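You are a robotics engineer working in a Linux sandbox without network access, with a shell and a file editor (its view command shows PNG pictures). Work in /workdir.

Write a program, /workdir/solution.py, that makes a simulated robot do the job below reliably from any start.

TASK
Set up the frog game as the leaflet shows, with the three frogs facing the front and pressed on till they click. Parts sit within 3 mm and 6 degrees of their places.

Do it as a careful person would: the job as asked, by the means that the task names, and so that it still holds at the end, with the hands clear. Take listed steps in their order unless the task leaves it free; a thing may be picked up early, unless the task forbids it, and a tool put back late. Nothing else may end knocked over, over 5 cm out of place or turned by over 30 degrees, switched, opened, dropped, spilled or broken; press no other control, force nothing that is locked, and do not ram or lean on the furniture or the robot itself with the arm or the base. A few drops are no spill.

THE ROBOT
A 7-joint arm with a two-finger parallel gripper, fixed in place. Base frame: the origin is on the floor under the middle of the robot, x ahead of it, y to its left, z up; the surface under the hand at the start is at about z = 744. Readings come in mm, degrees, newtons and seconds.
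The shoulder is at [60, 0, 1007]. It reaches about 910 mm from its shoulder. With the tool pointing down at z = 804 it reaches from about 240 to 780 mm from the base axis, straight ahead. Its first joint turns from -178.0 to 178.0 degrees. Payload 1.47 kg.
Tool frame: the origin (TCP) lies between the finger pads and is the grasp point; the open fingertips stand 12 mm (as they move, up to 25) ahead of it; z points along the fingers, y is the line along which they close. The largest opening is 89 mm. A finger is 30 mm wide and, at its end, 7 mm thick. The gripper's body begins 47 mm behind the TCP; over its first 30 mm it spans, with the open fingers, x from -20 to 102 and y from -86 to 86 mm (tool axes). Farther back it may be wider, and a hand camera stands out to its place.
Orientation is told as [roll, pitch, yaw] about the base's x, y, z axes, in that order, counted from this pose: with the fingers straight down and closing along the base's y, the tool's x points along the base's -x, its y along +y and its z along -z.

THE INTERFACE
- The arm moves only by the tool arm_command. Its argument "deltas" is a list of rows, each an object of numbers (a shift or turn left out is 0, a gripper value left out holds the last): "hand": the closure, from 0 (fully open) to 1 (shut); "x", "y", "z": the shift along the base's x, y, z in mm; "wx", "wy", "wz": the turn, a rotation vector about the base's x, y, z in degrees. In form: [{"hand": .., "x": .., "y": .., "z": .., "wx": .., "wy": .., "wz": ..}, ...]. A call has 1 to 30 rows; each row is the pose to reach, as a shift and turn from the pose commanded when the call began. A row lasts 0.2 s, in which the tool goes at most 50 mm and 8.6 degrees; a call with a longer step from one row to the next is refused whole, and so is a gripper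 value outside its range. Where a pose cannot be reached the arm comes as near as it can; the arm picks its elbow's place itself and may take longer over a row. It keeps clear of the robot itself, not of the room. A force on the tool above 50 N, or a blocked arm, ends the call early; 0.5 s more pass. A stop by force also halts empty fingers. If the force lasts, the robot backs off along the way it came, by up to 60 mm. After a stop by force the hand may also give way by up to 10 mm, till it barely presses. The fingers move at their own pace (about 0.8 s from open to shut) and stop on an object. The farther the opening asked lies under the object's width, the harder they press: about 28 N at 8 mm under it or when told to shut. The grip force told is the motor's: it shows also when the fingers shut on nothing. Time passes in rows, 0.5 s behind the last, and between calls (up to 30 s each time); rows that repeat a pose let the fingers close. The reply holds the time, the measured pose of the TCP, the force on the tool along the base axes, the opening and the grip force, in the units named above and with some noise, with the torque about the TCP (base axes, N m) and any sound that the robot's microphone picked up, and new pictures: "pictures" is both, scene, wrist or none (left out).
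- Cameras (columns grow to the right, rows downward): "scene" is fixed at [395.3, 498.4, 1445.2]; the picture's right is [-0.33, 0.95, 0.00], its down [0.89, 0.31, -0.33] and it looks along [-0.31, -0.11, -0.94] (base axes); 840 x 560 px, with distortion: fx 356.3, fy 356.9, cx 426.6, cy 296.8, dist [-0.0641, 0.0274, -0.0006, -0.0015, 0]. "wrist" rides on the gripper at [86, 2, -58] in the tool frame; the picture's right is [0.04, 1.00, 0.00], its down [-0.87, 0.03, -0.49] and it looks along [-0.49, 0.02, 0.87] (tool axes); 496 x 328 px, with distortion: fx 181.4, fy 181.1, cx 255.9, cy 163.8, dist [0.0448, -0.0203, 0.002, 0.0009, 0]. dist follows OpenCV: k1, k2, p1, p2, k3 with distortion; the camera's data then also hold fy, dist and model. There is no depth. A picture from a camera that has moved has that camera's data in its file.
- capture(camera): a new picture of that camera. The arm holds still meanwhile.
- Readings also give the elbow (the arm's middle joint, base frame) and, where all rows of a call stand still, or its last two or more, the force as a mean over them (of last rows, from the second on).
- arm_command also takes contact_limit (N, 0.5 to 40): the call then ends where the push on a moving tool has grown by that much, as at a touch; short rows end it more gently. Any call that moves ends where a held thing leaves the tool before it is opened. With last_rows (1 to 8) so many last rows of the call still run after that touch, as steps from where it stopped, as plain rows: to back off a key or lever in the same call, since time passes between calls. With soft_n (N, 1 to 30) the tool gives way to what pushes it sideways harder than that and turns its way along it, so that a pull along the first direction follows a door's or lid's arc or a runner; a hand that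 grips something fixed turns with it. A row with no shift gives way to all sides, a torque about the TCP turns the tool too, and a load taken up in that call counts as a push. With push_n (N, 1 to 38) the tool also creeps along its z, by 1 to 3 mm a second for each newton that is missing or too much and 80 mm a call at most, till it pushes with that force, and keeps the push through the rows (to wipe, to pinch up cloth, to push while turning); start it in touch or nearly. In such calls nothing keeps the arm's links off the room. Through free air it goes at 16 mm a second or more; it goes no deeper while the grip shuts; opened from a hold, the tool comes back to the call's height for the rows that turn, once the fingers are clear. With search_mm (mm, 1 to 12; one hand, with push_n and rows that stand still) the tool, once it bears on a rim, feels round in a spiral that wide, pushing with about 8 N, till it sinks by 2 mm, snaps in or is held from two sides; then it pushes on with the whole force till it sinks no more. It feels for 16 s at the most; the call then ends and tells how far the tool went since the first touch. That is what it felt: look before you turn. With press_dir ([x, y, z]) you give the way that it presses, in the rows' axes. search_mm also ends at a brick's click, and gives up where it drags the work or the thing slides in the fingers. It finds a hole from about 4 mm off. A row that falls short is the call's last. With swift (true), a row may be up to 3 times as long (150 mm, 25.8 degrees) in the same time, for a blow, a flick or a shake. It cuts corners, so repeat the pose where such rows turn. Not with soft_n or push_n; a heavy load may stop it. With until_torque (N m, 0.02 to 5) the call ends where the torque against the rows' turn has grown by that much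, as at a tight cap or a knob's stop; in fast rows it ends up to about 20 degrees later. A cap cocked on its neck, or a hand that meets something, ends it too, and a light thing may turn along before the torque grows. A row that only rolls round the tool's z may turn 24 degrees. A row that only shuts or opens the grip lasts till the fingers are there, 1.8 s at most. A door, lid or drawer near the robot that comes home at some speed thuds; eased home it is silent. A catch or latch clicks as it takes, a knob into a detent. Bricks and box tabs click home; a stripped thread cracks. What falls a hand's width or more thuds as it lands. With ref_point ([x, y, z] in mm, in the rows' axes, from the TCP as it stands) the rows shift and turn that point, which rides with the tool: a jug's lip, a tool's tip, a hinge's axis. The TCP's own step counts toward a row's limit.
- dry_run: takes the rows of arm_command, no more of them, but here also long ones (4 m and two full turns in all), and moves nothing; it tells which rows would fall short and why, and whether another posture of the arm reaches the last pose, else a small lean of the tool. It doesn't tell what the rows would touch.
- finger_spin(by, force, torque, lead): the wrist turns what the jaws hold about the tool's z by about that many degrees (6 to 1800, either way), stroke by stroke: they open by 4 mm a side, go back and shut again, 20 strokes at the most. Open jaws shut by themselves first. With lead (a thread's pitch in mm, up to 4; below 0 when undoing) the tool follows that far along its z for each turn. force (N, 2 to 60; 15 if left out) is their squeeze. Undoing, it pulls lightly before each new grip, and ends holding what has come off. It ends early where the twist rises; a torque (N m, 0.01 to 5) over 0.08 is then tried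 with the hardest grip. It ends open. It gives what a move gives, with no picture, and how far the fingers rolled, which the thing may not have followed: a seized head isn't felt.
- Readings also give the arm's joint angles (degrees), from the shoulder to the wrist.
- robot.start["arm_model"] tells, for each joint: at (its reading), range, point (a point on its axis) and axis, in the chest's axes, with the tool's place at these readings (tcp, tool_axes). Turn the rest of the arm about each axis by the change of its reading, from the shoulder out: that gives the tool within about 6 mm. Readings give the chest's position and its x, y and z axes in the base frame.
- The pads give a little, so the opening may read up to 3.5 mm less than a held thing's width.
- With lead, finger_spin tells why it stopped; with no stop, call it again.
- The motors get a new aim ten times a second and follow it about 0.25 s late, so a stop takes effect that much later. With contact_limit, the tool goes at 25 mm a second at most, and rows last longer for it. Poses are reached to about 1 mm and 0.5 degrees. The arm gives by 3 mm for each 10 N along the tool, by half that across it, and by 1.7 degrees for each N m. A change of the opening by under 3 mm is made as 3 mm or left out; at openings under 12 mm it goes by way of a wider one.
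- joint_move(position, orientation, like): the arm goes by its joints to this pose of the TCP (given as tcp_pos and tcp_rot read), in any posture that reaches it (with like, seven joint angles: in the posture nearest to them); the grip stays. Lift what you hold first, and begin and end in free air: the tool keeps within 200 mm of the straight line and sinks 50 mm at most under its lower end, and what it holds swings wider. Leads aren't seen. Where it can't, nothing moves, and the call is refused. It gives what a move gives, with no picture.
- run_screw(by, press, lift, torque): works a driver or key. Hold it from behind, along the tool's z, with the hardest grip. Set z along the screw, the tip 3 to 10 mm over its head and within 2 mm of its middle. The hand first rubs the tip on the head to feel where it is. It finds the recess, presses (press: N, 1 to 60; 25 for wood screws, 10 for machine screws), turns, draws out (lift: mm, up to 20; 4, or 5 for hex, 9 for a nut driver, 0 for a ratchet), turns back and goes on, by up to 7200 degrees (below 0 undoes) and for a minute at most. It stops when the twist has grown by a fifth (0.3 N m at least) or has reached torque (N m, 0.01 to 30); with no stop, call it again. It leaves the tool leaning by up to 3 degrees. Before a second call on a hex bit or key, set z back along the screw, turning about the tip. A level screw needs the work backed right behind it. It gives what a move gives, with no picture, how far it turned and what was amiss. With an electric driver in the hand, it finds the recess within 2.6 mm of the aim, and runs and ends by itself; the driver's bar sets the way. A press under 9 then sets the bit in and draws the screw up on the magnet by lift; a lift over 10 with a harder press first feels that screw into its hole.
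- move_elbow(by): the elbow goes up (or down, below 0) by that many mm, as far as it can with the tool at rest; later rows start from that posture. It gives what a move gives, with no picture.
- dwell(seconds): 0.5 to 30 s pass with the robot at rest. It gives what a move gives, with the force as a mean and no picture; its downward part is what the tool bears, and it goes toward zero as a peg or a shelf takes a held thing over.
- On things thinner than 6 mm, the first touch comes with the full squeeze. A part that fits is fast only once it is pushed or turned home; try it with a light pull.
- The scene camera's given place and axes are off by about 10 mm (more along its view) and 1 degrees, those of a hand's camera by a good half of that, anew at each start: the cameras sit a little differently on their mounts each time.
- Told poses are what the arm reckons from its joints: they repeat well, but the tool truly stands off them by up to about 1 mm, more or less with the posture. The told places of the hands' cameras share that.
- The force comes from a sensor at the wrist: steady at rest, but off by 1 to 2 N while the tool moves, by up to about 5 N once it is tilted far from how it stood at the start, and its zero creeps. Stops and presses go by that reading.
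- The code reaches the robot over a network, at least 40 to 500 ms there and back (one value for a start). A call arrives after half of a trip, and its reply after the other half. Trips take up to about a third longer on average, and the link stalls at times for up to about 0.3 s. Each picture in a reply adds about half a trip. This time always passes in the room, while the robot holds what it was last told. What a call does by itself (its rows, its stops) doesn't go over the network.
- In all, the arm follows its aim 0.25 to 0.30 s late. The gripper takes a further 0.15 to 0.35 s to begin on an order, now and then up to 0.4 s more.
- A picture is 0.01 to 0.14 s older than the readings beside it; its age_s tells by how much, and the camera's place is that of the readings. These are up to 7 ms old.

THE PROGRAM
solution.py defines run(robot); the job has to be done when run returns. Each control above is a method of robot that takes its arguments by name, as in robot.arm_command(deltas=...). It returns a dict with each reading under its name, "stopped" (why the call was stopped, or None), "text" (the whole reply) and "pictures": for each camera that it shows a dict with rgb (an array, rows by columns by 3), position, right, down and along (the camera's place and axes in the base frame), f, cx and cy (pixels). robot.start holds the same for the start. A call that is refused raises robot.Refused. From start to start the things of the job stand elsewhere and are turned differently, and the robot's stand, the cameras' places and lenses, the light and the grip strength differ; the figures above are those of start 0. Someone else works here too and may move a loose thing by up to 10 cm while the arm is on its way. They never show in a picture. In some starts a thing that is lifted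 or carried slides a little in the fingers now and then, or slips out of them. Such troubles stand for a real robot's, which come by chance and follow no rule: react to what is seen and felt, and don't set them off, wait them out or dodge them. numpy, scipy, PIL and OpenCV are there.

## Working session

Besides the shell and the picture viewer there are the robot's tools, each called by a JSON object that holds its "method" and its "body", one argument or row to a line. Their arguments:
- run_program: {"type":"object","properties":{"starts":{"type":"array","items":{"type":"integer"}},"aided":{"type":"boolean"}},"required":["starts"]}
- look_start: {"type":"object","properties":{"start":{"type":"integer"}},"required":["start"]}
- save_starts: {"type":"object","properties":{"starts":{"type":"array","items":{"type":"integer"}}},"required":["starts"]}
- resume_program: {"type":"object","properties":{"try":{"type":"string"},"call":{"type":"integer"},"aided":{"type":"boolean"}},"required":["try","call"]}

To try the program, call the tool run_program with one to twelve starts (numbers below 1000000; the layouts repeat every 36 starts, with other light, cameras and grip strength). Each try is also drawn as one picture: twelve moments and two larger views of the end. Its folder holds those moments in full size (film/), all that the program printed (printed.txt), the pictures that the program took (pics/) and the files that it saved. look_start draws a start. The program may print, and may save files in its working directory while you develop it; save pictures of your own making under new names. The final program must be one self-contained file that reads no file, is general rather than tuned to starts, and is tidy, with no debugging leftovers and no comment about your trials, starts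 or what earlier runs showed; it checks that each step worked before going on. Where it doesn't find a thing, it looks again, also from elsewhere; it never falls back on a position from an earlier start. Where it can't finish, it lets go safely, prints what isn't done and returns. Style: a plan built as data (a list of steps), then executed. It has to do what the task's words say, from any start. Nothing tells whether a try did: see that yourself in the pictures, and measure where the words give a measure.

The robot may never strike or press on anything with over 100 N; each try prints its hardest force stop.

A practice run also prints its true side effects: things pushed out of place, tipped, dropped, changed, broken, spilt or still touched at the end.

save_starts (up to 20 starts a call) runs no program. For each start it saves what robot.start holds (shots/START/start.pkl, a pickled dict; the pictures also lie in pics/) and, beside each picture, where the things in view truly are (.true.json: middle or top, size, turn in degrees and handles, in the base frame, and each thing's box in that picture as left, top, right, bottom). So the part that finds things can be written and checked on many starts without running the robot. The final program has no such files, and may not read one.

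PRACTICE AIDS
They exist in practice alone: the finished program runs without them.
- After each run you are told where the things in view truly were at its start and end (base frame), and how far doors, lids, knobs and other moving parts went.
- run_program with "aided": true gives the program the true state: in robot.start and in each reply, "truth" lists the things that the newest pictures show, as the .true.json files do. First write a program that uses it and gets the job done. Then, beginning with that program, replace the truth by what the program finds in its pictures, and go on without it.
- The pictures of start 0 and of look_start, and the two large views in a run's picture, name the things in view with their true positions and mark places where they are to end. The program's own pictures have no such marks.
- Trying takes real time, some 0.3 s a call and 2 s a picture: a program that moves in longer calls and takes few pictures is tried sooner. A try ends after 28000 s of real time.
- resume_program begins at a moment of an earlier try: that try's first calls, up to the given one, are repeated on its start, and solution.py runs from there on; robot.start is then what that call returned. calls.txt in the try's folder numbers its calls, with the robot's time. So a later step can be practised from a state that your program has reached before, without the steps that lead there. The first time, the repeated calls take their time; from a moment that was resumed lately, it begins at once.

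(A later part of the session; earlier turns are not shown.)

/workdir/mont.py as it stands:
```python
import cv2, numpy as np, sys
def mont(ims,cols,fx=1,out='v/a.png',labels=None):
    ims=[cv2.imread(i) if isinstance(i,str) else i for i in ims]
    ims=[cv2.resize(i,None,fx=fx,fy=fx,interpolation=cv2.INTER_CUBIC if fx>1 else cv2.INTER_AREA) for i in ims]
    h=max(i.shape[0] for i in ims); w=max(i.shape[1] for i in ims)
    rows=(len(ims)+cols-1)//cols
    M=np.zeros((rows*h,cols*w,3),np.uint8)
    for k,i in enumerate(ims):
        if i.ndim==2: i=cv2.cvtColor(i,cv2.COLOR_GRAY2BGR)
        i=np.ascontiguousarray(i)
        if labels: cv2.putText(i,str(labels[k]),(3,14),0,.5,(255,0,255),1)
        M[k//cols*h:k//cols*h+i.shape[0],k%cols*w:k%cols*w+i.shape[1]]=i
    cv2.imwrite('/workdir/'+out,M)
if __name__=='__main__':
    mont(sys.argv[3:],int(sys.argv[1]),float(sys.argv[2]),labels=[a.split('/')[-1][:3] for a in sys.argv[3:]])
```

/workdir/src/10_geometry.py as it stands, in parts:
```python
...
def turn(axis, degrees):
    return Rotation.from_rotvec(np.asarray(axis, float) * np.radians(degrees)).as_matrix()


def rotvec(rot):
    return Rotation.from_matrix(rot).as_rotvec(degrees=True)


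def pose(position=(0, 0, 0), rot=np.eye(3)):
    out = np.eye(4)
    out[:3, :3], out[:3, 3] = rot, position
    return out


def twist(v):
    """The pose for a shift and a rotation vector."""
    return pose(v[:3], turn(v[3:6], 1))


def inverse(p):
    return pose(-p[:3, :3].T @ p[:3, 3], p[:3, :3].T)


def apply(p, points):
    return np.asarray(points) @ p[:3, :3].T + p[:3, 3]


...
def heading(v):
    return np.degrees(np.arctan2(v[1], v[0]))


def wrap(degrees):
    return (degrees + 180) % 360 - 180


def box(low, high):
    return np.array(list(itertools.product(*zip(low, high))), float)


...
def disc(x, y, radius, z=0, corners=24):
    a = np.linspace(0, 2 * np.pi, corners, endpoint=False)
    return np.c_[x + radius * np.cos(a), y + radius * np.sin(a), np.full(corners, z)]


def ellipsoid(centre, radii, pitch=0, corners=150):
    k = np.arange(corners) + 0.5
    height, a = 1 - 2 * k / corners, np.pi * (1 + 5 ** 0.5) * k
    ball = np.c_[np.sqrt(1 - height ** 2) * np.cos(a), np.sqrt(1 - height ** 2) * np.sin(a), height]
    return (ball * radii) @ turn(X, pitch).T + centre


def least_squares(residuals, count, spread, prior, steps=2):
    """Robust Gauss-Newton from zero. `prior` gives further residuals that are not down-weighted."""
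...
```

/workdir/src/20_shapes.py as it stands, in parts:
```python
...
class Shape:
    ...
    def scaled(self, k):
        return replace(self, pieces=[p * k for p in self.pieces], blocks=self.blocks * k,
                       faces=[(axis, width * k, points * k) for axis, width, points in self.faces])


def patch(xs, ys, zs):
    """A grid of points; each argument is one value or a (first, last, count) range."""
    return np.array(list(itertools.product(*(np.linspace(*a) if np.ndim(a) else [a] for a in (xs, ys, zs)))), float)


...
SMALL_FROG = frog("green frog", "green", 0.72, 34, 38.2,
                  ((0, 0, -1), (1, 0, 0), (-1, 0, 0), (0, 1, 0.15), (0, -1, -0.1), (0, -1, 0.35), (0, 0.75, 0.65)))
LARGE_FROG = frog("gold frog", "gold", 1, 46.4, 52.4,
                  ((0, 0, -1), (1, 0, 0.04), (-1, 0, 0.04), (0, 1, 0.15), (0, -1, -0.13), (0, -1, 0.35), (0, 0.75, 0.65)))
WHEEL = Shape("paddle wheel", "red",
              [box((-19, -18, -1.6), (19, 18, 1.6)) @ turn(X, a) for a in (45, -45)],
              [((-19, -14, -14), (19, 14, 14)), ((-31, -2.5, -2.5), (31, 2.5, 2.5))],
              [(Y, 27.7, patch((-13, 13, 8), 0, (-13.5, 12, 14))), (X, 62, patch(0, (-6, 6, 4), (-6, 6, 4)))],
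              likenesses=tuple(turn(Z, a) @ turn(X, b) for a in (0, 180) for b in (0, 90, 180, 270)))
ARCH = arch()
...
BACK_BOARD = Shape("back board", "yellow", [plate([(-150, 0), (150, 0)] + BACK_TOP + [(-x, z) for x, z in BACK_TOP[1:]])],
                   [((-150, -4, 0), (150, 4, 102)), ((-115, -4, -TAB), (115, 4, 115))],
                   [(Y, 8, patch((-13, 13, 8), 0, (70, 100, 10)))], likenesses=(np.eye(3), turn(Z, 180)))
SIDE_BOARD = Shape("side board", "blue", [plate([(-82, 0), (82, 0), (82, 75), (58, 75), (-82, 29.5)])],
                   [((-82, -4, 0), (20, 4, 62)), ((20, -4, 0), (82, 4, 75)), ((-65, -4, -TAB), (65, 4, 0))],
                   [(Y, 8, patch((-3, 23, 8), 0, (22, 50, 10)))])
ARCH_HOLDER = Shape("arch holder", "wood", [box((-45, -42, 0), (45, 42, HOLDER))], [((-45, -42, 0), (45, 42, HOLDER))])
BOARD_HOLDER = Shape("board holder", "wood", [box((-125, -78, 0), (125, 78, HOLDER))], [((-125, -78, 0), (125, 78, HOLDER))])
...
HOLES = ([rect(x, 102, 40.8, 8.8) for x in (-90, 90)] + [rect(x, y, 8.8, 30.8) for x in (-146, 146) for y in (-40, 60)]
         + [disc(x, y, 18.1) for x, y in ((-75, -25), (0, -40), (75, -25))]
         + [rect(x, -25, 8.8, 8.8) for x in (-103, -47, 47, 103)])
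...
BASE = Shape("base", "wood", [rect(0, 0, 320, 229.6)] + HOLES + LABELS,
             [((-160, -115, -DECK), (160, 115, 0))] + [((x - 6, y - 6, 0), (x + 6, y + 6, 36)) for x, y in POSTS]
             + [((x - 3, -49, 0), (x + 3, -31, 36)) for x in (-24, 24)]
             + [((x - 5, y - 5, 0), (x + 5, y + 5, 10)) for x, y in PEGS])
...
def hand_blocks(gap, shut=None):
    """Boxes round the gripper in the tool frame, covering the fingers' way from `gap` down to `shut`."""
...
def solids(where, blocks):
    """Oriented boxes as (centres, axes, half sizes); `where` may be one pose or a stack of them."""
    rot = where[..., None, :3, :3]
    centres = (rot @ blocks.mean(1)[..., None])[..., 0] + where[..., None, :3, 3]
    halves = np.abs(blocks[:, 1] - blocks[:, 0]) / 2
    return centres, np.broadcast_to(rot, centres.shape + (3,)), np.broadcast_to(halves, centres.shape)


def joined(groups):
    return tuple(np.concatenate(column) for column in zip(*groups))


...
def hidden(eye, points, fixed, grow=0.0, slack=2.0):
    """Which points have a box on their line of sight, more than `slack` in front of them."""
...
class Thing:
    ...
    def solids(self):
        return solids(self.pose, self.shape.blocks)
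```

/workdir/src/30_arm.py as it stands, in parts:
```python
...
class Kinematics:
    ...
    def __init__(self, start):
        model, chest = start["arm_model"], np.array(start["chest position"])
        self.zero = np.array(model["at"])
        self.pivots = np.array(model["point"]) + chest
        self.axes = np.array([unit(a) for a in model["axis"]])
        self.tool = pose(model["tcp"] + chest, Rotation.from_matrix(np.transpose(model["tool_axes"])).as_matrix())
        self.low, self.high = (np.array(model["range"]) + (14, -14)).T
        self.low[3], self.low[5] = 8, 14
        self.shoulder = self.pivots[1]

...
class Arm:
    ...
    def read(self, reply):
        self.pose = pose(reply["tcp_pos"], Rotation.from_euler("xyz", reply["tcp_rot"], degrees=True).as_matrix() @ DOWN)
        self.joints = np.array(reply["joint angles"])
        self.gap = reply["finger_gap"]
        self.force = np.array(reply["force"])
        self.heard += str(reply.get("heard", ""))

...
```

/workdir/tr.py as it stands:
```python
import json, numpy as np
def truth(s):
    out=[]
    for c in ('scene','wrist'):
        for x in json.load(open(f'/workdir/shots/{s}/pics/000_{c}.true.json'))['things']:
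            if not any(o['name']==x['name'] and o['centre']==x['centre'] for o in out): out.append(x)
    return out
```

View /workdir/v/a.png

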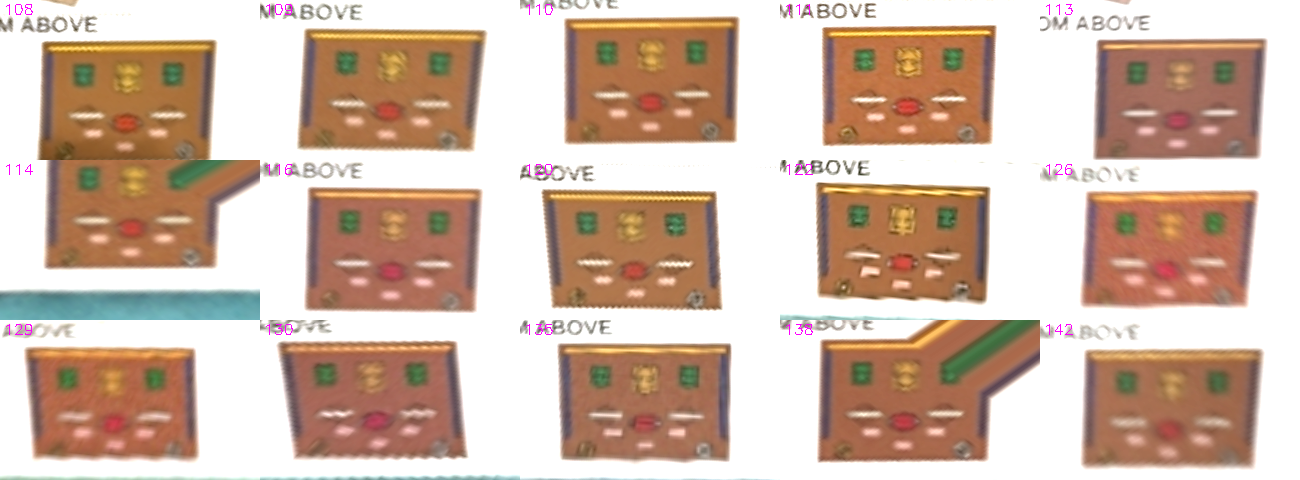

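```bash
cd /workdir && cat > src/40_vision.py <<'E'
# ---------------------------------------------------------------- pictures

def sample(image, pixels):
    pixels = np.float32(pixels)
    return cv2.remap(image, pixels[..., 0], pixels[..., 1], cv2.INTER_LINEAR, borderMode=cv2.BORDER_REPLICATE)


class View:
    """A picture of the hand camera, and where it was taken from."""

    def __init__(self, picture, tool, gap, mount=np.eye(4)):
        self.picture, self.tool = picture, tool
        self.rgb = np.float32(picture["rgb"])
        axes = np.transpose([picture["right"], picture["down"], picture["along"]])
        self.told = pose(picture["position"], Rotation.from_matrix(axes).as_matrix())
        self.camera = self.told @ mount
        self.hand = solids(tool, hand_blocks(gap)[:11])

    @property
    def eye(self):
        return self.camera[:3, 3]

    def project(self, points, camera=None):
        local = apply(inverse(self.camera if camera is None else camera), points)
        x, y = (local[..., i] / np.maximum(local[..., 2], 0.01) for i in (0, 1))
        lens, (k1, k2, p1, p2, _) = self.picture, self.picture["dist"]
        square = x * x + y * y
        near, square = square < 5, np.minimum(square, 3)
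        gain = 1 + k1 * square + k2 * square ** 2 + 2 * (p1 * y + p2 * x) * near
        return np.stack([lens["f"] * (x * gain + p2 * square) + lens["cx"], lens["fy"] * (y * gain + p1 * square) + lens["cy"]], -1)

    def shows(self, points, obstacles=None, border=3, slack=2.0):
        """Which of the points are in the picture and not behind the hand or an obstacle."""
        pixels = self.project(points)
        seen = ((pixels > border) & (pixels < np.array(self.rgb.shape[1::-1]) - 1 - border)).all(-1)
        seen[seen] = ~hidden(self.eye, points[seen], self.hand if obstacles is None else joined([self.hand, obstacles]), 1.0, slack)
        return seen


def outline(view, thing, obstacles=None, step=2.0):
    """Visible points on a thing's outline, in its own frame, with their outward normals in the picture."""
    shape, corners = thing.shape, view.project(apply(thing.pose, thing.shape.points)).clip(-3000, 3000)
    firsts = np.cumsum([0] + [len(piece) for piece in shape.pieces])
    hulls = [a + cv2.convexHull(np.float32(corners[a:b]), returnPoints=False)[:, 0] for a, b in zip(firsts, firsts[1:])]
    tails, heads = np.concatenate(hulls), np.concatenate([np.roll(hull, -1) for hull in hulls])
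    owner = np.repeat(range(len(hulls)), [len(hull) for hull in hulls])
    sides = shape.points[heads] - shape.points[tails]
    spacing = step * np.linalg.norm(thing.centre - view.eye) / view.picture["f"]
    run = np.r_[0, np.cumsum(np.linalg.norm(sides, axis=1))]
    side, share = np.divmod(np.interp(np.arange(0, run[-1], spacing), run, range(len(run))), 1)
    side = side.astype(int)
    points = shape.points[tails[side]] + sides[side] * share[:, None]
    pixels = view.project(apply(thing.pose, points))
    normals = (view.project(apply(thing.pose, points + 1e-3 * sides[side])) - pixels)[:, ::-1] * (1, -1)
    normals /= np.linalg.norm(normals, axis=1, keepdims=True) + 1e-12
    keep = view.shows(apply(thing.pose, points), obstacles)
    if shape.name != "base":
        out = (corners[heads] - corners[tails])[:, ::-1] * (1, -1)
        out /= np.linalg.norm(out, axis=1, keepdims=True) + 1e-12
        for offset, margin in ((0, -0.1), (1.5, 0.3)):
            beyond = (pixels + offset * normals) @ out.T - (corners[tails] * out).sum(1)
            beyond[owner[side][:, None] == owner] = 1
            keep &= np.maximum.reduceat(beyond, np.searchsorted(owner, range(len(hulls))), axis=1).min(1) > margin
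    return points[keep], normals[keep]


def edges(image, pixels, normals, reach):
    """Offset and contrast of the best edge along each normal. In a grey image it has to fall outward."""
    along = np.arange(-reach - 1.5, reach + 1.51, 0.5)
    lines = pixels[:, None] + normals[:, None] * along[:, None]
    profile = sum(sample(image, lines + normals[:, None, ::-1] * (k, -k)) for k in (-1, 0, 1)) / 3
    fall = (profile[:, :-4] + profile[:, 1:-3] - profile[:, 3:-1] - profile[:, 4:]) / 2
    fall = np.linalg.norm(fall, axis=2) if fall.ndim == 3 else fall
    a, b, c, along = fall[:, :-2], fall[:, 1:-1], fall[:, 2:], along[3:-3]
    best = (np.where((b >= a) & (b > c), b, 0) * np.exp(-0.5 * (along / reach) ** 2)).argmax(1)
    a, b, c = (column[np.arange(len(best)), best] for column in (a, b, c))
    return along[best] + 0.25 * np.clip((a - c) / np.minimum(a - 2 * b + c, -1e-9), -1, 1), b * ((b >= a) & (b > c))


@dataclass
class Match:
    """Points of an outline, and the edges in a picture that they belong on."""
    view: View
    points: np.ndarray
    pixels: np.ndarray
    normals: np.ndarray
    tried: int

    def misses(self, where, camera=None):
        return ((self.view.project(apply(where, self.points), camera) - self.pixels) * self.normals).sum(1)


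def match(view, thing, reach, obstacles=None, image=None):
    points, normals = outline(view, thing, obstacles)
    pixels = view.project(apply(thing.pose, points))
    if not len(points):
        return Match(view, points, pixels, normals, 0)
    offsets, contrast = edges(view.rgb if image is None else image, pixels, normals, reach)
    found = contrast > 12
    return Match(view, points[found], (pixels + normals * offsets[:, None])[found], normals[found], len(points))


def find_base(view, height):
    """The best likeness to the base's top in a picture, and the pose that goes with it."""
    cell, cells = 3.0, np.arange(-140, 141)
    corner = np.r_[(view.eye + view.camera[:3, 2] * (height - view.eye[2]) / view.camera[2, 2])[:2], height]
    grid = corner + cell * np.stack(np.meshgrid(cells, cells, [0]), -1)[:, :, 0]
    logs = np.log(sample(view.rgb, view.project(grid)) + 10)
    seen = view.shows(grid.reshape(-1, 3)).reshape(grid.shape[:2])
    warm = np.clip((logs[..., 0] - logs[..., 1]) * 4, -1, 1)
    dark = np.minimum(cv2.morphologyEx(logs[..., 0], cv2.MORPH_BLACKHAT, np.ones((15, 15))), 1) * (cv2.blur(warm, (15, 15)) > 0)
    features = np.float32(np.dstack([warm, 5 * dark]) * seen[..., None])
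    best = (-1, None)
    for yaw in range(0, 360, 5):
        top, holes = np.zeros((2, 141, 141), np.uint8)
        for layer, pieces in ((top, BASE.pieces[:1]), (holes, HOLES)):
            for piece in pieces:
                cv2.fillConvexPoly(layer, np.int32(16 * (70 + 0.95 * piece @ turn(Z, yaw).T[:, :2] / cell)), 1, shift=4)
        template = cv2.GaussianBlur(np.float32(np.dstack([top, 3 * holes])), (0, 0), 1.2)
        template[..., 0] -= cv2.GaussianBlur(template[..., 0], (0, 0), 6)
        _, likeness, _, at = cv2.minMaxLoc(cv2.matchTemplate(features, template, cv2.TM_CCOEFF) / (template ** 2).sum())
        best = max(best, (likeness, pose(grid[at[1] + 70, at[0] + 70], turn(Z, yaw))), key=lambda pair: pair[0])
    return best


def calibrate(views, base, scale, mount):
    """Fits the base's pose and scale and the camera's mount to the pictures; also tells how well they agree."""
    state = np.r_[base[:3, 3], heading(base[:3, 0]), 100 * scale, mount[:3, 3], rotvec(mount[:3, :3])]

    def misses(v):
        where = pose(state[:3] + v[:3], turn(Z, state[3] + v[3]) * (1 + v[4] / state[4]))
        return np.concatenate([m.misses(where, m.view.told @ twist(state[5:] + v[5:])) for m in matches])

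    for reach in (14, 12, 9, 7, 5, 3, 2, 2):
        thing = Thing(BASE.scaled(state[4] / 100), pose(state[:3], turn(Z, state[3])))
        for view in views:
            view.camera = view.told @ twist(state[5:])
        matches = [match(view, thing, reach) for view in views]
        step, left = least_squares(misses, 11, reach / 1.5, lambda v: np.r_[
            v / 10, (state[4] + v[4] - 96) / 2, (state[5:] + v[5:]) * (0.3, 0.3, 0.3, 2, 2, 2)], 5)
        state = state + step
    agreement = (np.abs(left) < 0.7).sum() / max(1, sum(m.tried for m in matches))
    return pose(state[:3], turn(Z, state[3])), state[4] / 100, twist(state[5:]), agreement


E
cat > dev/lib.py <<'E'
import glob,pickle,time,sys
import numpy as np
np.set_printoptions(precision=2,suppress=True,linewidth=190)
from mont import mont
for _f in sorted(glob.glob('/workdir/src/*.py')): exec(compile(open(_f).read(),_f,'exec'))
def logs(only=None):
    for f in sorted(glob.glob('/workdir/runs/01[23]_*/log.pkl')):
        n=int(f.split('start')[1][:3])
        if not only or n in only: yield n,pickle.load(open(f,'rb'))
def draw(view,things,fx=2,crop=None,obst=None,img=None,col=(255,0,255),at=None):
    im=view.rgb[...,::-1] if img is None else img
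    im=cv2.resize(np.uint8(np.clip(im,0,255)),None,fx=fx,fy=fx,interpolation=cv2.INTER_CUBIC)
    if im.ndim==2: im=cv2.cvtColor(im,cv2.COLOR_GRAY2BGR)
    for t in things:
        for u,v in view.project(apply(t.pose,outline(view,t,obst,1.)[0])):
            u,v=int(round((u+.5)*fx-.5)),int(round((v+.5)*fx-.5))
            if 0<=u<im.shape[1] and 0<=v<im.shape[0]: im[v,u]=col
    if crop:
        c=(view.project(things[0].centre if at is None else at).clip(0,np.array(view.rgb.shape[1::-1]))*fx).astype(int); r=int(crop*fx); im=cv2.copyMakeBorder(im,r,r,r,r,0)[c[1]:c[1]+2*r,c[0]:c[0]+2*r]
    return im
E
cat > dev/t_base.py <<'E'
from dev.lib import *
out={}
for n,L in logs([int(a) for a in sys.argv[1:]]):
    vs=[View(l['pic'],l['pose'],l['gap']) for l in L['log']]; tags=[l['tag'] for l in L['log']]
    B=[t for t in L['truth'] if 'game base' in t['name']][0]
    t0=time.time(); r=[find_base(v,811) for v in vs[:3]]; t1=time.time()
    k=int(np.argmax([a[0] for a in r])); base,s,m=r[k][1],.96,np.eye(4); use=[vs[k]]; ag=[]
    base,s,m,a=calibrate(use,base,s,m); ag.append(a)
    for v,t in zip(vs,tags):
        if t=='cal':
            use.append(v); base,s,m,a=calibrate(use,base,s,m); ag.append(a)
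    print(n,[(round(a[0],2),int(np.linalg.norm(a[1][:2,3]-B['centre'][:2])),int(wrap(heading(a[1][:,0])-B['yaw']))) for a in r],np.array(ag))
    print('    err',base[:2,3]-B['centre'][:2],round(wrap(heading(base[:,0])-B['yaw']),1),'table',round(base[2,3]-70*s-B['foot_top_z'][0],1),'s',round(s,3),round(B['size'][0]/320,3),m[:3,3],rotvec(m[:3,:3]),round(t1-t0,1),round(time.time()-t1,1))
    out[n]=(base,s,m)
if len(sys.argv)==1: pickle.dump(out,open('dev/cal.pkl','wb'))
E
python3 -m dev.t_base
```

```text
108 [(0.75, 469, -48), (1.21, 11, 1), (1.18, 11, 1)] [0.98 0.98 0.97 0.98 0.98 0.98 0.97]
    err [-1.02  0.43] 0.2 table 0.1 s 0.977 0.978 [ 0.96 -4.26 -3.13] [0.74 0.36 0.16] 1.0 0.9
109 [(0.23, 458, -87), (1.37, 7, -2), (1.31, 4, -2)] [0.98 0.98 0.97 0.98 0.95 0.96 0.96]
    err [ 0.63 -0.76] 0.1 table -0.1 s 0.929 0.928 [3.65 0.82 3.87] [ 0.44  0.18 -0.25] 1.1 0.9
110 [(0.83, 386, -39), (0.97, 7, 1), (1.07, 10, 1)] [0.96 0.97 0.97 0.98 0.98 0.98 0.98]
    err [-0.27  0.24] 0.5 table -0.3 s 0.931 0.928 [3.45 3.64 6.25] [-0.47 -0.81  0.26] 1.1 0.7
111 [(0.89, 437, -49), (0.99, 5, 0), (0.7, 386, 61)] [1.   0.99 0.99 0.96 0.97 0.97]
    err [-0.43 -0.09] -0.3 table 0.2 s 0.963 0.966 [ 0.19 -1.64 -6.08] [-0.33 -0.8  -0.11] 1.1 0.6
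113 [(0.88, 396, -34), (0.83, 17, 1), (0.53, 396, 41)] [0.16 0.12 0.11 0.12 0.13 0.12]
    err [-120.92 -387.79] -27.4 table -42.7 s 1.022 0.959 [-1.12 -3.29  9.53] [1.24 2.31 0.19] 1.1 0.3
114 [(0.79, 399, -54), (1.17, 10, 0), (0.8, 479, -109)] [0.99 0.97 0.98 0.98 0.98 0.98]
    err [0.39 0.52] -0.2 table 0.2 s 0.937 0.938 [ 1.16  5.04 15.75] [-0.28 -0.07  0.17] 1.0 0.7
116 [(0.67, 403, -45), (1.13, 9, 0), (0.72, 389, 45)] [1.   0.99 0.98 0.97 0.96 0.96]
    err [1.49 0.16] 0.5 table -0.8 s 0.992 0.994 [-3.33  1.47 -1.82] [ 0.47 -0.47 -0.68] 1.1 0.7
120 [(0.93, 18, -2), (0.77, 359, -2), (0.7, 575, -63)] [0.98 0.98 0.98 0.99 0.99 0.98 0.98]
    err [-0.58 -0.14] -0.1 table -0.2 s 0.985 0.984 [-1.69 -1.04 -1.54] [-0.02 -0.07 -0.59] 1.1 0.9
122 [(0.32, 161, 156), (1.35, 6, 0), (1.27, 5, 0)] [0.99 0.98 0.97 0.97 0.97 0.97 0.97]
    err [-0.03 -0.36] -0.3 table 0.4 s 0.967 0.972 [-2.83 -0.11 -2.74] [-0.64  0.49 -0.63] 1.0 0.9
126 [(0.79, 342, -13), (1.21, 3, 1), (0.69, 375, -98)] [0.96 0.97 0.97 0.97 0.96 0.96 0.95]
    err [ 0.17 -0.88] -0.3 table -0.9 s 0.972 0.969 [-2.    3.77 -5.7 ] [ 0.56 -0.05  0.28] 1.1 0.8
129 [(0.5, 151, -4), (1.21, 4, 1), (0.68, 409, -109)] [0.99 0.97 0.97 0.96 0.96 0.96]
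    err [2.32 0.26] -0.3 table 0.3 s 0.993 0.997 [ 3.2   2.06 -5.59] [-0.31  0.14  0.13] 1.1 0.7
130 [(0.96, 13, -1), (1.38, 6, -1), (0.67, 407, 39)] [0.99 0.99 0.98 0.98 0.99 0.99 0.98]
    err [0.31 0.3 ] -0.0 table -0.3 s 0.975 0.972 [-5.83  1.39  4.53] [-0.28 -0.15  0.67] 1.1 0.9
135 [(0.27, 229, -25), (1.22, 7, 0), (0.68, 96, -180)] [0.98 0.98 0.97 0.97 0.97 0.97]
    err [ 0.69 -0.12] 0.3 table 0.2 s 0.997 0.997 [-3.21  3.01 -3.67] [-0.05  0.03 -0.23] 1.1 0.6
138 [(0.72, 398, -60), (1.25, 5, -1), (1.32, 2, -1)] [0.99 0.99 0.98 0.98 0.98 0.98]
    err [ 0.1  -0.14] 0.2 table -0.1 s 0.948 0.947 [ 3.38 -3.77 -3.37] [-0.62 -0.53 -0.  ] 1.1 0.7
142 [(0.87, 358, -62), (1.06, 3, -2), (0.92, 10, -2)] [0.96 0.97 0.96 0.97 0.97 0.97 0.97]
    err [ 0.37 -0.13] 0.3 table 0.4 s 0.997 0.997 [-0.14  1.59  0.87] [ 0.71 -0.18 -0.21] 1.1 0.8
```

```bash
cd /workdir && python3 - <<'E'
import re
s=open('src/40_vision.py').read()
s=s.replace("""        template[..., 0] -= cv2.GaussianBlur(template[..., 0], (0, 0), 6)
""","""        template -= cv2.GaussianBlur(template, (0, 0), 6)
""")
open('src/40_vision.py','w').write(s)
E
python3 -m dev.t_base | grep -v err | cut -c1-75
cat >> dev/lib.py <<'E'
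def calibrated(only=None):
    C=pickle.load(open('/workdir/dev/cal.pkl','rb'))
    for n,L in logs(only):
        base,s,m=C[n]; vs=[View(l['pic'],l['pose'],l['gap'],m) for l in L['log']]
        for v,l in zip(vs,L['log']): v.tag=l['tag']
        yield n,L,vs,base,s
E
cat > dev/t_col.py <<'E'
from dev.lib import *
plots=[];lab=[]
cols={'table':(150,150,0),'green':(0,255,0),'gold frog':(0,200,255),'gold thr':(0,120,200),'silver':(255,150,150),'red':(0,0,255),'yellow':(0,255,255),'blue':(255,0,0),'base':(60,80,140),'leaflet':(255,255,255),'arch holder':(200,0,200)}
for n,L,vs,base,s in calibrated():
    tz=base[2,3]-70*s; S={k:[] for k in cols}; W=[]
    for v in vs:
        def add(k,P):
            P=np.atleast_2d(P); ok=v.shows(P,solids(base,BASE.scaled(s).blocks))
            if ok.any(): S[k].append(sample(v.rgb,v.project(P[ok])[None])[0])
            return ok.all()
        for t in L['truth']:
            T=pose(t['centre'],turn(Z,t['yaw']))
            for k in cols:
                if k in t['name']:
                    if 'ring' in t['name']: add(k,apply(T,disc(0,0,11,4,8))); add('table',apply(T,disc(0,0,32,-5,8)))
                    elif k=='base':
                        if add(k,apply(base,patch((-100,100,5),(10,80,2),0))): W.append(np.median(S[k][-1],0))
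                    elif k=='leaflet': add(k,apply(T,np.array([[u,-.42,-.42] for u in(-.4,-.05,.05)])*t['size']))
                    elif k=='arch holder': add(k,apply(T,patch((-30,30,3),0,10)))
                    elif k=='yellow': add(k,apply(T,patch((-80,80,4),0,45)))
                    else: add(k,apply(T,patch((-5,5,2),(-5,5,2),(-5,5,2))))
    S={k:np.vstack(a) for k,a in S.items() if a}; w=np.median(S['leaflet'],0)
    W=np.log(W); print(n,'white',w.round(),'wood',np.median(S['base'],0).round(),'wood sd lum %.2f u %.3f v %.3f'%(W[:,1].std(),(W[:,0]-W[:,1]).std(),(W[:,2]-W[:,1]).std()),'table',np.median(S['table'],0).round(),'frog',np.median(S['green'],0).round(),'silver',np.median(S['silver'],0).round())
    im=np.zeros((330,340,3),np.uint8); im[150]=im[:,170]=70
    for k,a in S.items():
        l=np.log(a+8)-np.log(w+8)
        for u,v in zip(l[:,0]-l[:,1],l[:,2]-l[:,1]): im[int(np.clip(150-v*110,0,329)),int(np.clip(170+u*110,0,339))]=cols[k]
    plots.append(cv2.dilate(im,np.ones((2,2)))); lab.append(n)
mont(plots[:12],4,labels=lab)
E
python3 -m dev.t_col
```

```text
108 [(0.55, 469, -48), (1.42, 11, 1), (1.47, 11, 1)] [0.98 0.98 0.98 0.98 0
109 [(0.3, 200, -42), (1.83, 7, -2), (1.77, 4, -2)] [0.98 0.98 0.97 0.98 0.
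110 [(0.62, 386, -39), (1.18, 7, 1), (1.38, 10, 1)] [0.96 0.97 0.97 0.98 0.
111 [(0.66, 356, -19), (1.41, 5, 0), (0.79, 90, -179)] [1.   0.99 0.99 0.96
113 [(0.69, 397, -34), (1.04, 16, 1), (0.64, 117, -179)] [0.97 0.97 0.97 0.
114 [(0.66, 381, -34), (1.47, 10, 0), (0.73, 90, -179)] [0.99 0.97 0.98 0.9
116 [(0.56, 361, -20), (1.56, 9, 0), (0.72, 91, -180)] [1.   0.99 0.98 0.97
120 [(0.93, 18, -2), (0.68, 357, -2), (0.59, 605, 112)] [0.98 0.98 0.98 0.9
122 [(0.34, 157, -74), (1.77, 6, 0), (1.61, 5, 0)] [0.99 0.98 0.97 0.97 0.9
126 [(0.7, 99, -178), (1.65, 3, 1), (0.59, 370, -103)] [0.96 0.97 0.97 0.97
129 [(0.66, 151, -4), (1.66, 4, 1), (0.76, 107, -179)] [0.99 0.97 0.97 0.96
130 [(1.13, 13, -1), (1.76, 6, -1), (0.69, 84, 179)] [0.99 0.99 0.98 0.98 0
135 [(0.32, 229, -25), (1.66, 7, 0), (0.78, 96, -180)] [0.98 0.98 0.97 0.97
138 [(0.61, 398, -60), (1.63, 5, -1), (1.73, 2, -1)] [0.99 0.99 0.98 0.98 0
142 [(0.65, 364, -62), (1.34, 3, -2), (1.08, 10, -2)] [0.96 0.97 0.96 0.97 
108 white [195. 183. 155.] wood [147.  99.  73.] wood sd lum 0.16 u 0.036 v 0.016 table [ 83. 111. 109.] frog [49. 97. 57.] silver [179. 172. 155.]
109 white [231. 230. 203.] wood [173. 133.  84.] wood sd lum 0.14 u 0.025 v 0.043 table [ 97. 131. 126.] frog [ 66. 140.  84.] silver [178. 183. 178.]
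110 white [254. 229. 209.] wood [180. 114.  66.] wood sd lum 0.20 u 0.052 v 0.089 table [ 95. 111. 100.] frog [42. 83. 36.] silver [151. 139. 138.]
111 white [220. 197. 172.] wood [192. 128.  81.] wood sd lum 0.14 u 0.045 v 0.052 table [110. 125. 113.] frog [ 74. 121.  65.] silver [125. 113. 106.]
113 white [200. 201. 187.] wood [183. 125.  78.] wood sd lum 0.10 u 0.034 v 0.045 table [ 97. 133. 113.] frog [50. 99. 55.] silver [182. 194. 197.]
114 white [218. 210. 221.] wood [158. 102.  75.] wood sd lum 0.14 u 0.023 v 0.047 table [ 83. 122. 136.] frog [43. 97. 61.] silver [163. 164. 190.]
116 white [242. 235. 198.] wood [182. 127.  98.] wood sd lum 0.10 u 0.041 v 0.012 table [128. 159. 129.] frog [ 70. 128.  67.] silver [186. 182. 158.]
120 white [223. 214. 200.] wood [154. 109.  82.] wood sd lum 0.12 u 0.030 v 0.034 table [ 99. 126. 117.] frog [ 65. 120.  78.] silver [174. 164. 155.]
122 white [181. 186. 167.] wood [138. 110.  76.] wood sd lum 0.14 u 0.034 v 0.030 table [102. 147. 145.] frog [ 51. 100.  50.] silver [147. 155. 147.]
126 white [220. 196. 188.] wood [169. 105.  81.] wood sd lum 0.08 u 0.028 v 0.034 table [ 94. 131. 108.] frog [ 54. 118.  49.] silver [162. 152. 153.]
129 white [208. 202. 171.] wood [183. 123.  81.] wood sd lum 0.12 u 0.030 v 0.032 table [100. 148. 117.] frog [52. 90. 45.] silver [188. 198. 189.]
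130 white [212. 215. 197.] wood [168. 120.  82.] wood sd lum 0.07 u 0.019 v 0.066 table [102. 167. 179.] frog [ 47. 115.  62.] silver [203. 223. 220.]
135 white [219. 220. 209.] wood [154. 117.  83.] wood sd lum 0.13 u 0.029 v 0.035 table [ 90. 130. 135.] frog [ 59. 104.  70.] silver [151. 154. 152.]
138 white [189. 168. 168.] wood [164. 110.  70.] wood sd lum 0.13 u 0.028 v 0.056 table [ 96. 121. 114.] frog [ 71. 124.  73.] silver [153. 146. 161.]
142 white [208. 185. 170.] wood [157.  99.  70.] wood sd lum 0.10 u 0.031 v 0.038 table [ 93. 109. 105.] frog [ 59. 108.  55.] silver [154. 141. 137.]
```

View /workdir/v/a.png

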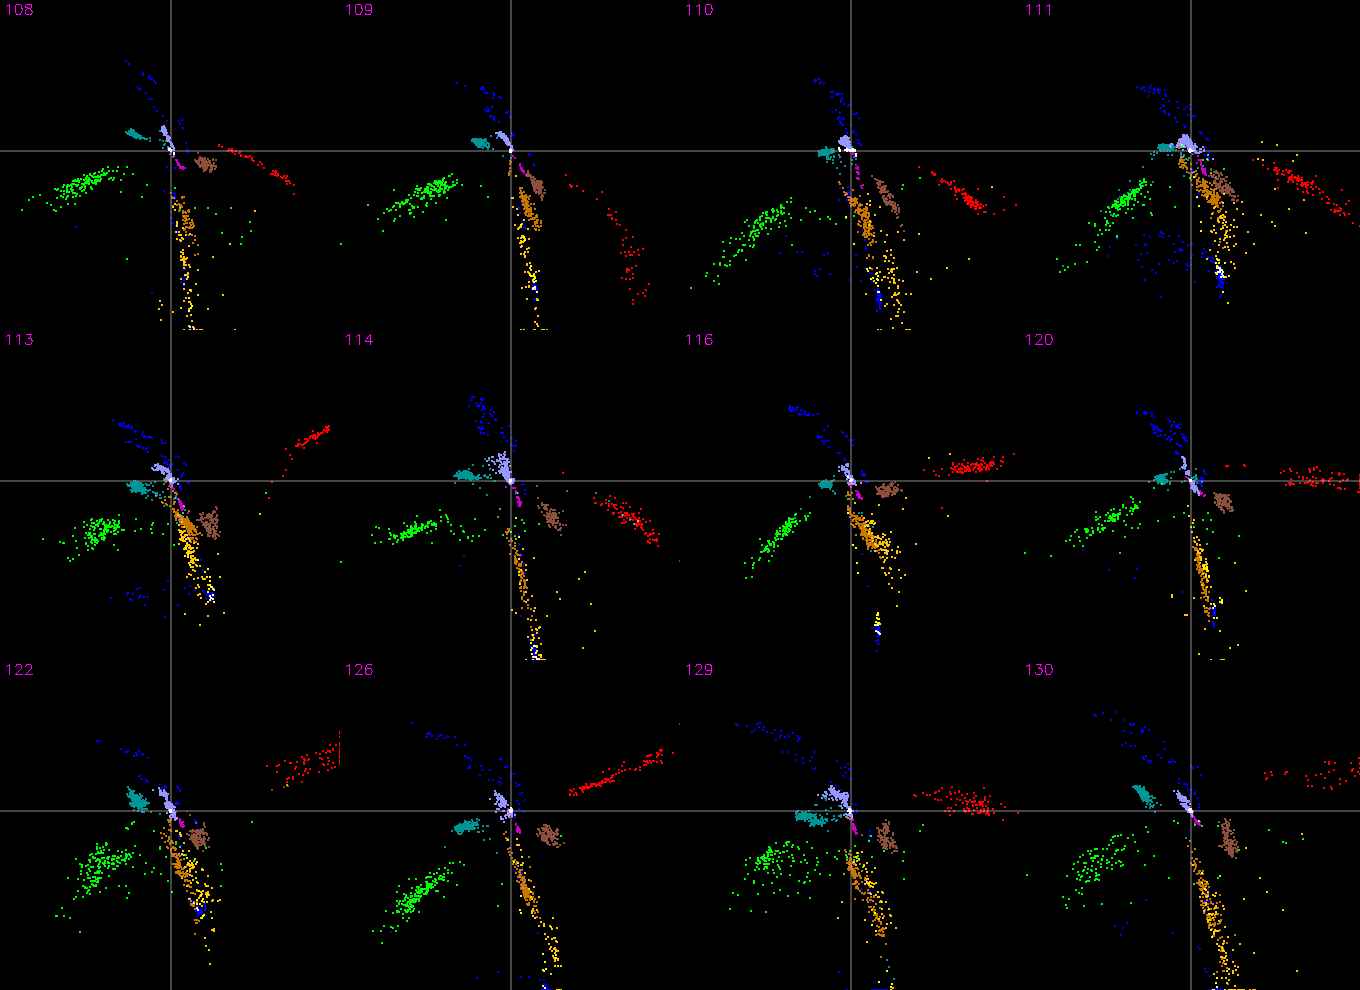

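```bash
cd /workdir && cat > dev/rests.py <<'E'
from dev.lib import *
from scipy.spatial import ConvexHull
for S in (SMALL_FROG,LARGE_FROG,WHEEL,ARCH,SIDE_BOARD,BACK_BOARD):
    P=S.points
    g=np.random.default_rng(0).uniform(P.min(0),P.max(0),(60000,3))
    ins=np.array([(g@h.equations[:,:3].T+h.equations[:,3]).max(1)<0 for h in map(ConvexHull,S.pieces)])
    com=g[ins.any(0)].mean(0); print(S.name,'com',com,(g*ins.sum(0)[:,None]).sum(0)/ins.sum(),P.min(0),P.max(0))
    if S is WHEEL: P=np.vstack([P,box((-31,-2,-2),(31,2,2))])
    e=ConvexHull(P-com).equations; d,h=e[:,:3],-e[:,3]
    r=ellipsoid((0,0,0),(1,1,1),corners=5000); D=np.vstack([d,r]); H=((P-com)@D.T).max(0); done=[]
    for a,b in zip(d,h):
        ang=np.degrees(np.arccos(np.clip(D@a,-1,1))); low=ang[H<b-1e-6]; m=low.min() if len(low) else 180
        if m>7 and not any(a@x>.999 for x in done): done.append(a); print('   ',a,round(b,1),round(m))
E
python3 -m dev.rests; python3 - <<'E'
from tr import truth
import collections
c=collections.Counter()
for s in range(36):
    for t in truth(s):
        if t['name'].endswith('frog'): c[t['name'],t.get('tilt',0),round((t['foot_top_z'][1]-t['foot_top_z'][0])/4)*4]+=1
print(c)
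E
```

```text
green frog com [ 0.06 -0.02 15.51] [ 0.06 -0.08 16.29] [-17.16 -21.92   0.  ] [17.17 19.1  48.42]
    [-1.   -0.01 -0.  ] 17.2 87
    [-0.97 -0.07  0.22] 17.2 12
    [-0.   -1.   -0.09] 20.4 69
    [-0.03  0.8   0.61] 17.5 84
    [ 1.   -0.01 -0.  ] 17.1 87
    [ 0.59 -0.75  0.3 ] 23.2 9
    [ 0.97 -0.08  0.23] 17.1 14
    [ 0. -0. -1.] 15.5 180
    [-0.    0.98  0.2 ] 18.0 11
gold frog com [ 0.06  0.01 20.36] [ 0.05 -0.09 21.34] [-23.84 -30.44   0.  ] [23.85 26.2  62.59]
    [-0.   -0.99 -0.11] 28.4 64
    [-1.   -0.02  0.02] 23.7 10
    [-0.97 -0.08  0.22] 23.0 84
    [-0.73  0.46  0.51] 27.1 10
    [-0.6  -0.74  0.3 ] 31.0 10
    [ 1.   -0.02  0.01] 23.6 9
    [ 0.97 -0.09  0.22] 22.9 84
    [-0.03  0.8   0.61] 22.1 125
    [ 0.61 -0.74  0.3 ] 30.9 8
    [ 0. -0. -1.] 20.4 180
paddle wheel com [-0.   -0.12 -0.04] [-0.01 -0.11 -0.04] [-19.   -13.86 -13.86] [19.   13.86 13.86]
    [-0.78  0.44  0.44] 26.1 8
    [-0.78 -0.44 -0.44] 26.0 8
    [ 0.78 -0.44  0.44] 26.0 9
    [ 0.78 -0.44 -0.44] 26.0 8
    [-0.78  0.44 -0.44] 26.1 9
    [-0.78 -0.44  0.44] 26.0 9
    [0.78 0.44 0.44] 26.1 7
    [-1.  0. -0.] 31.0 8
    [0. 1. 0.] 14.0 90
    [-0.    0.71  0.71] 18.1 16
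    [-0.  0.  1.] 13.9 90
    [ 0.   -0.71 -0.71] 17.9 16
    [ 0.   -0.71  0.71] 17.9 12
    [ 0. -1.  0.] 13.7 180
    [1. 0. 0.] 31.0 9
    [ 0.    0.71 -0.71] 18.1 14
    [-0. -0. -1.] 13.8 90
arch com [ 0.11 -0.01 26.04] [ 0.11 -0.01 26.04] [-34.  -4.   0.] [34.   4.  48.4]
    [-0. -0. -1.] 26.0 23
    [ 0.13 -0.    0.99] 22.1 22
    [-0.13 -0.    0.99] 22.2 15
    [ 0. -1. -0.] 4.0 180
    [-0.  1.  0.] 4.0 180
side board com [12.6  -0.02 29.71] [12.6  -0.02 29.71] [-82.  -4.   0.] [82.  4. 75.]
    [-0. -0. -1.] 29.7 23
    [ 0. -1. -0.] 4.0 180
    [-0.31 -0.    0.95] 29.0 24
    [-0.  1.  0.] 4.0 180
    [ 1. -0. -0.] 69.4 13
back board com [ 0.75 -0.02 53.79] [ 0.75 -0.02 53.79] [-150.   -4.    0.] [150.   4. 115.]
    [-0. -0. -1.] 53.8 12
    [ 0. -1. -0.] 4.0 180
    [0. 1. 0.] 4.0 180
    [0.02 0.   1.  ] 61.2 8
Counter({('small green frog', 90, 32): 32, ('small green frog', 0, 48): 29, ('large gold frog', 0, 60): 12, ('large gold frog', 92, 48): 9, ('large gold frog', 99, 56): 7, ('small green frog', 90, 36): 7, ('large gold frog', 0, 64): 5, ('small green frog', 0, 44): 4, ('large gold frog', 0, 56): 3})
```

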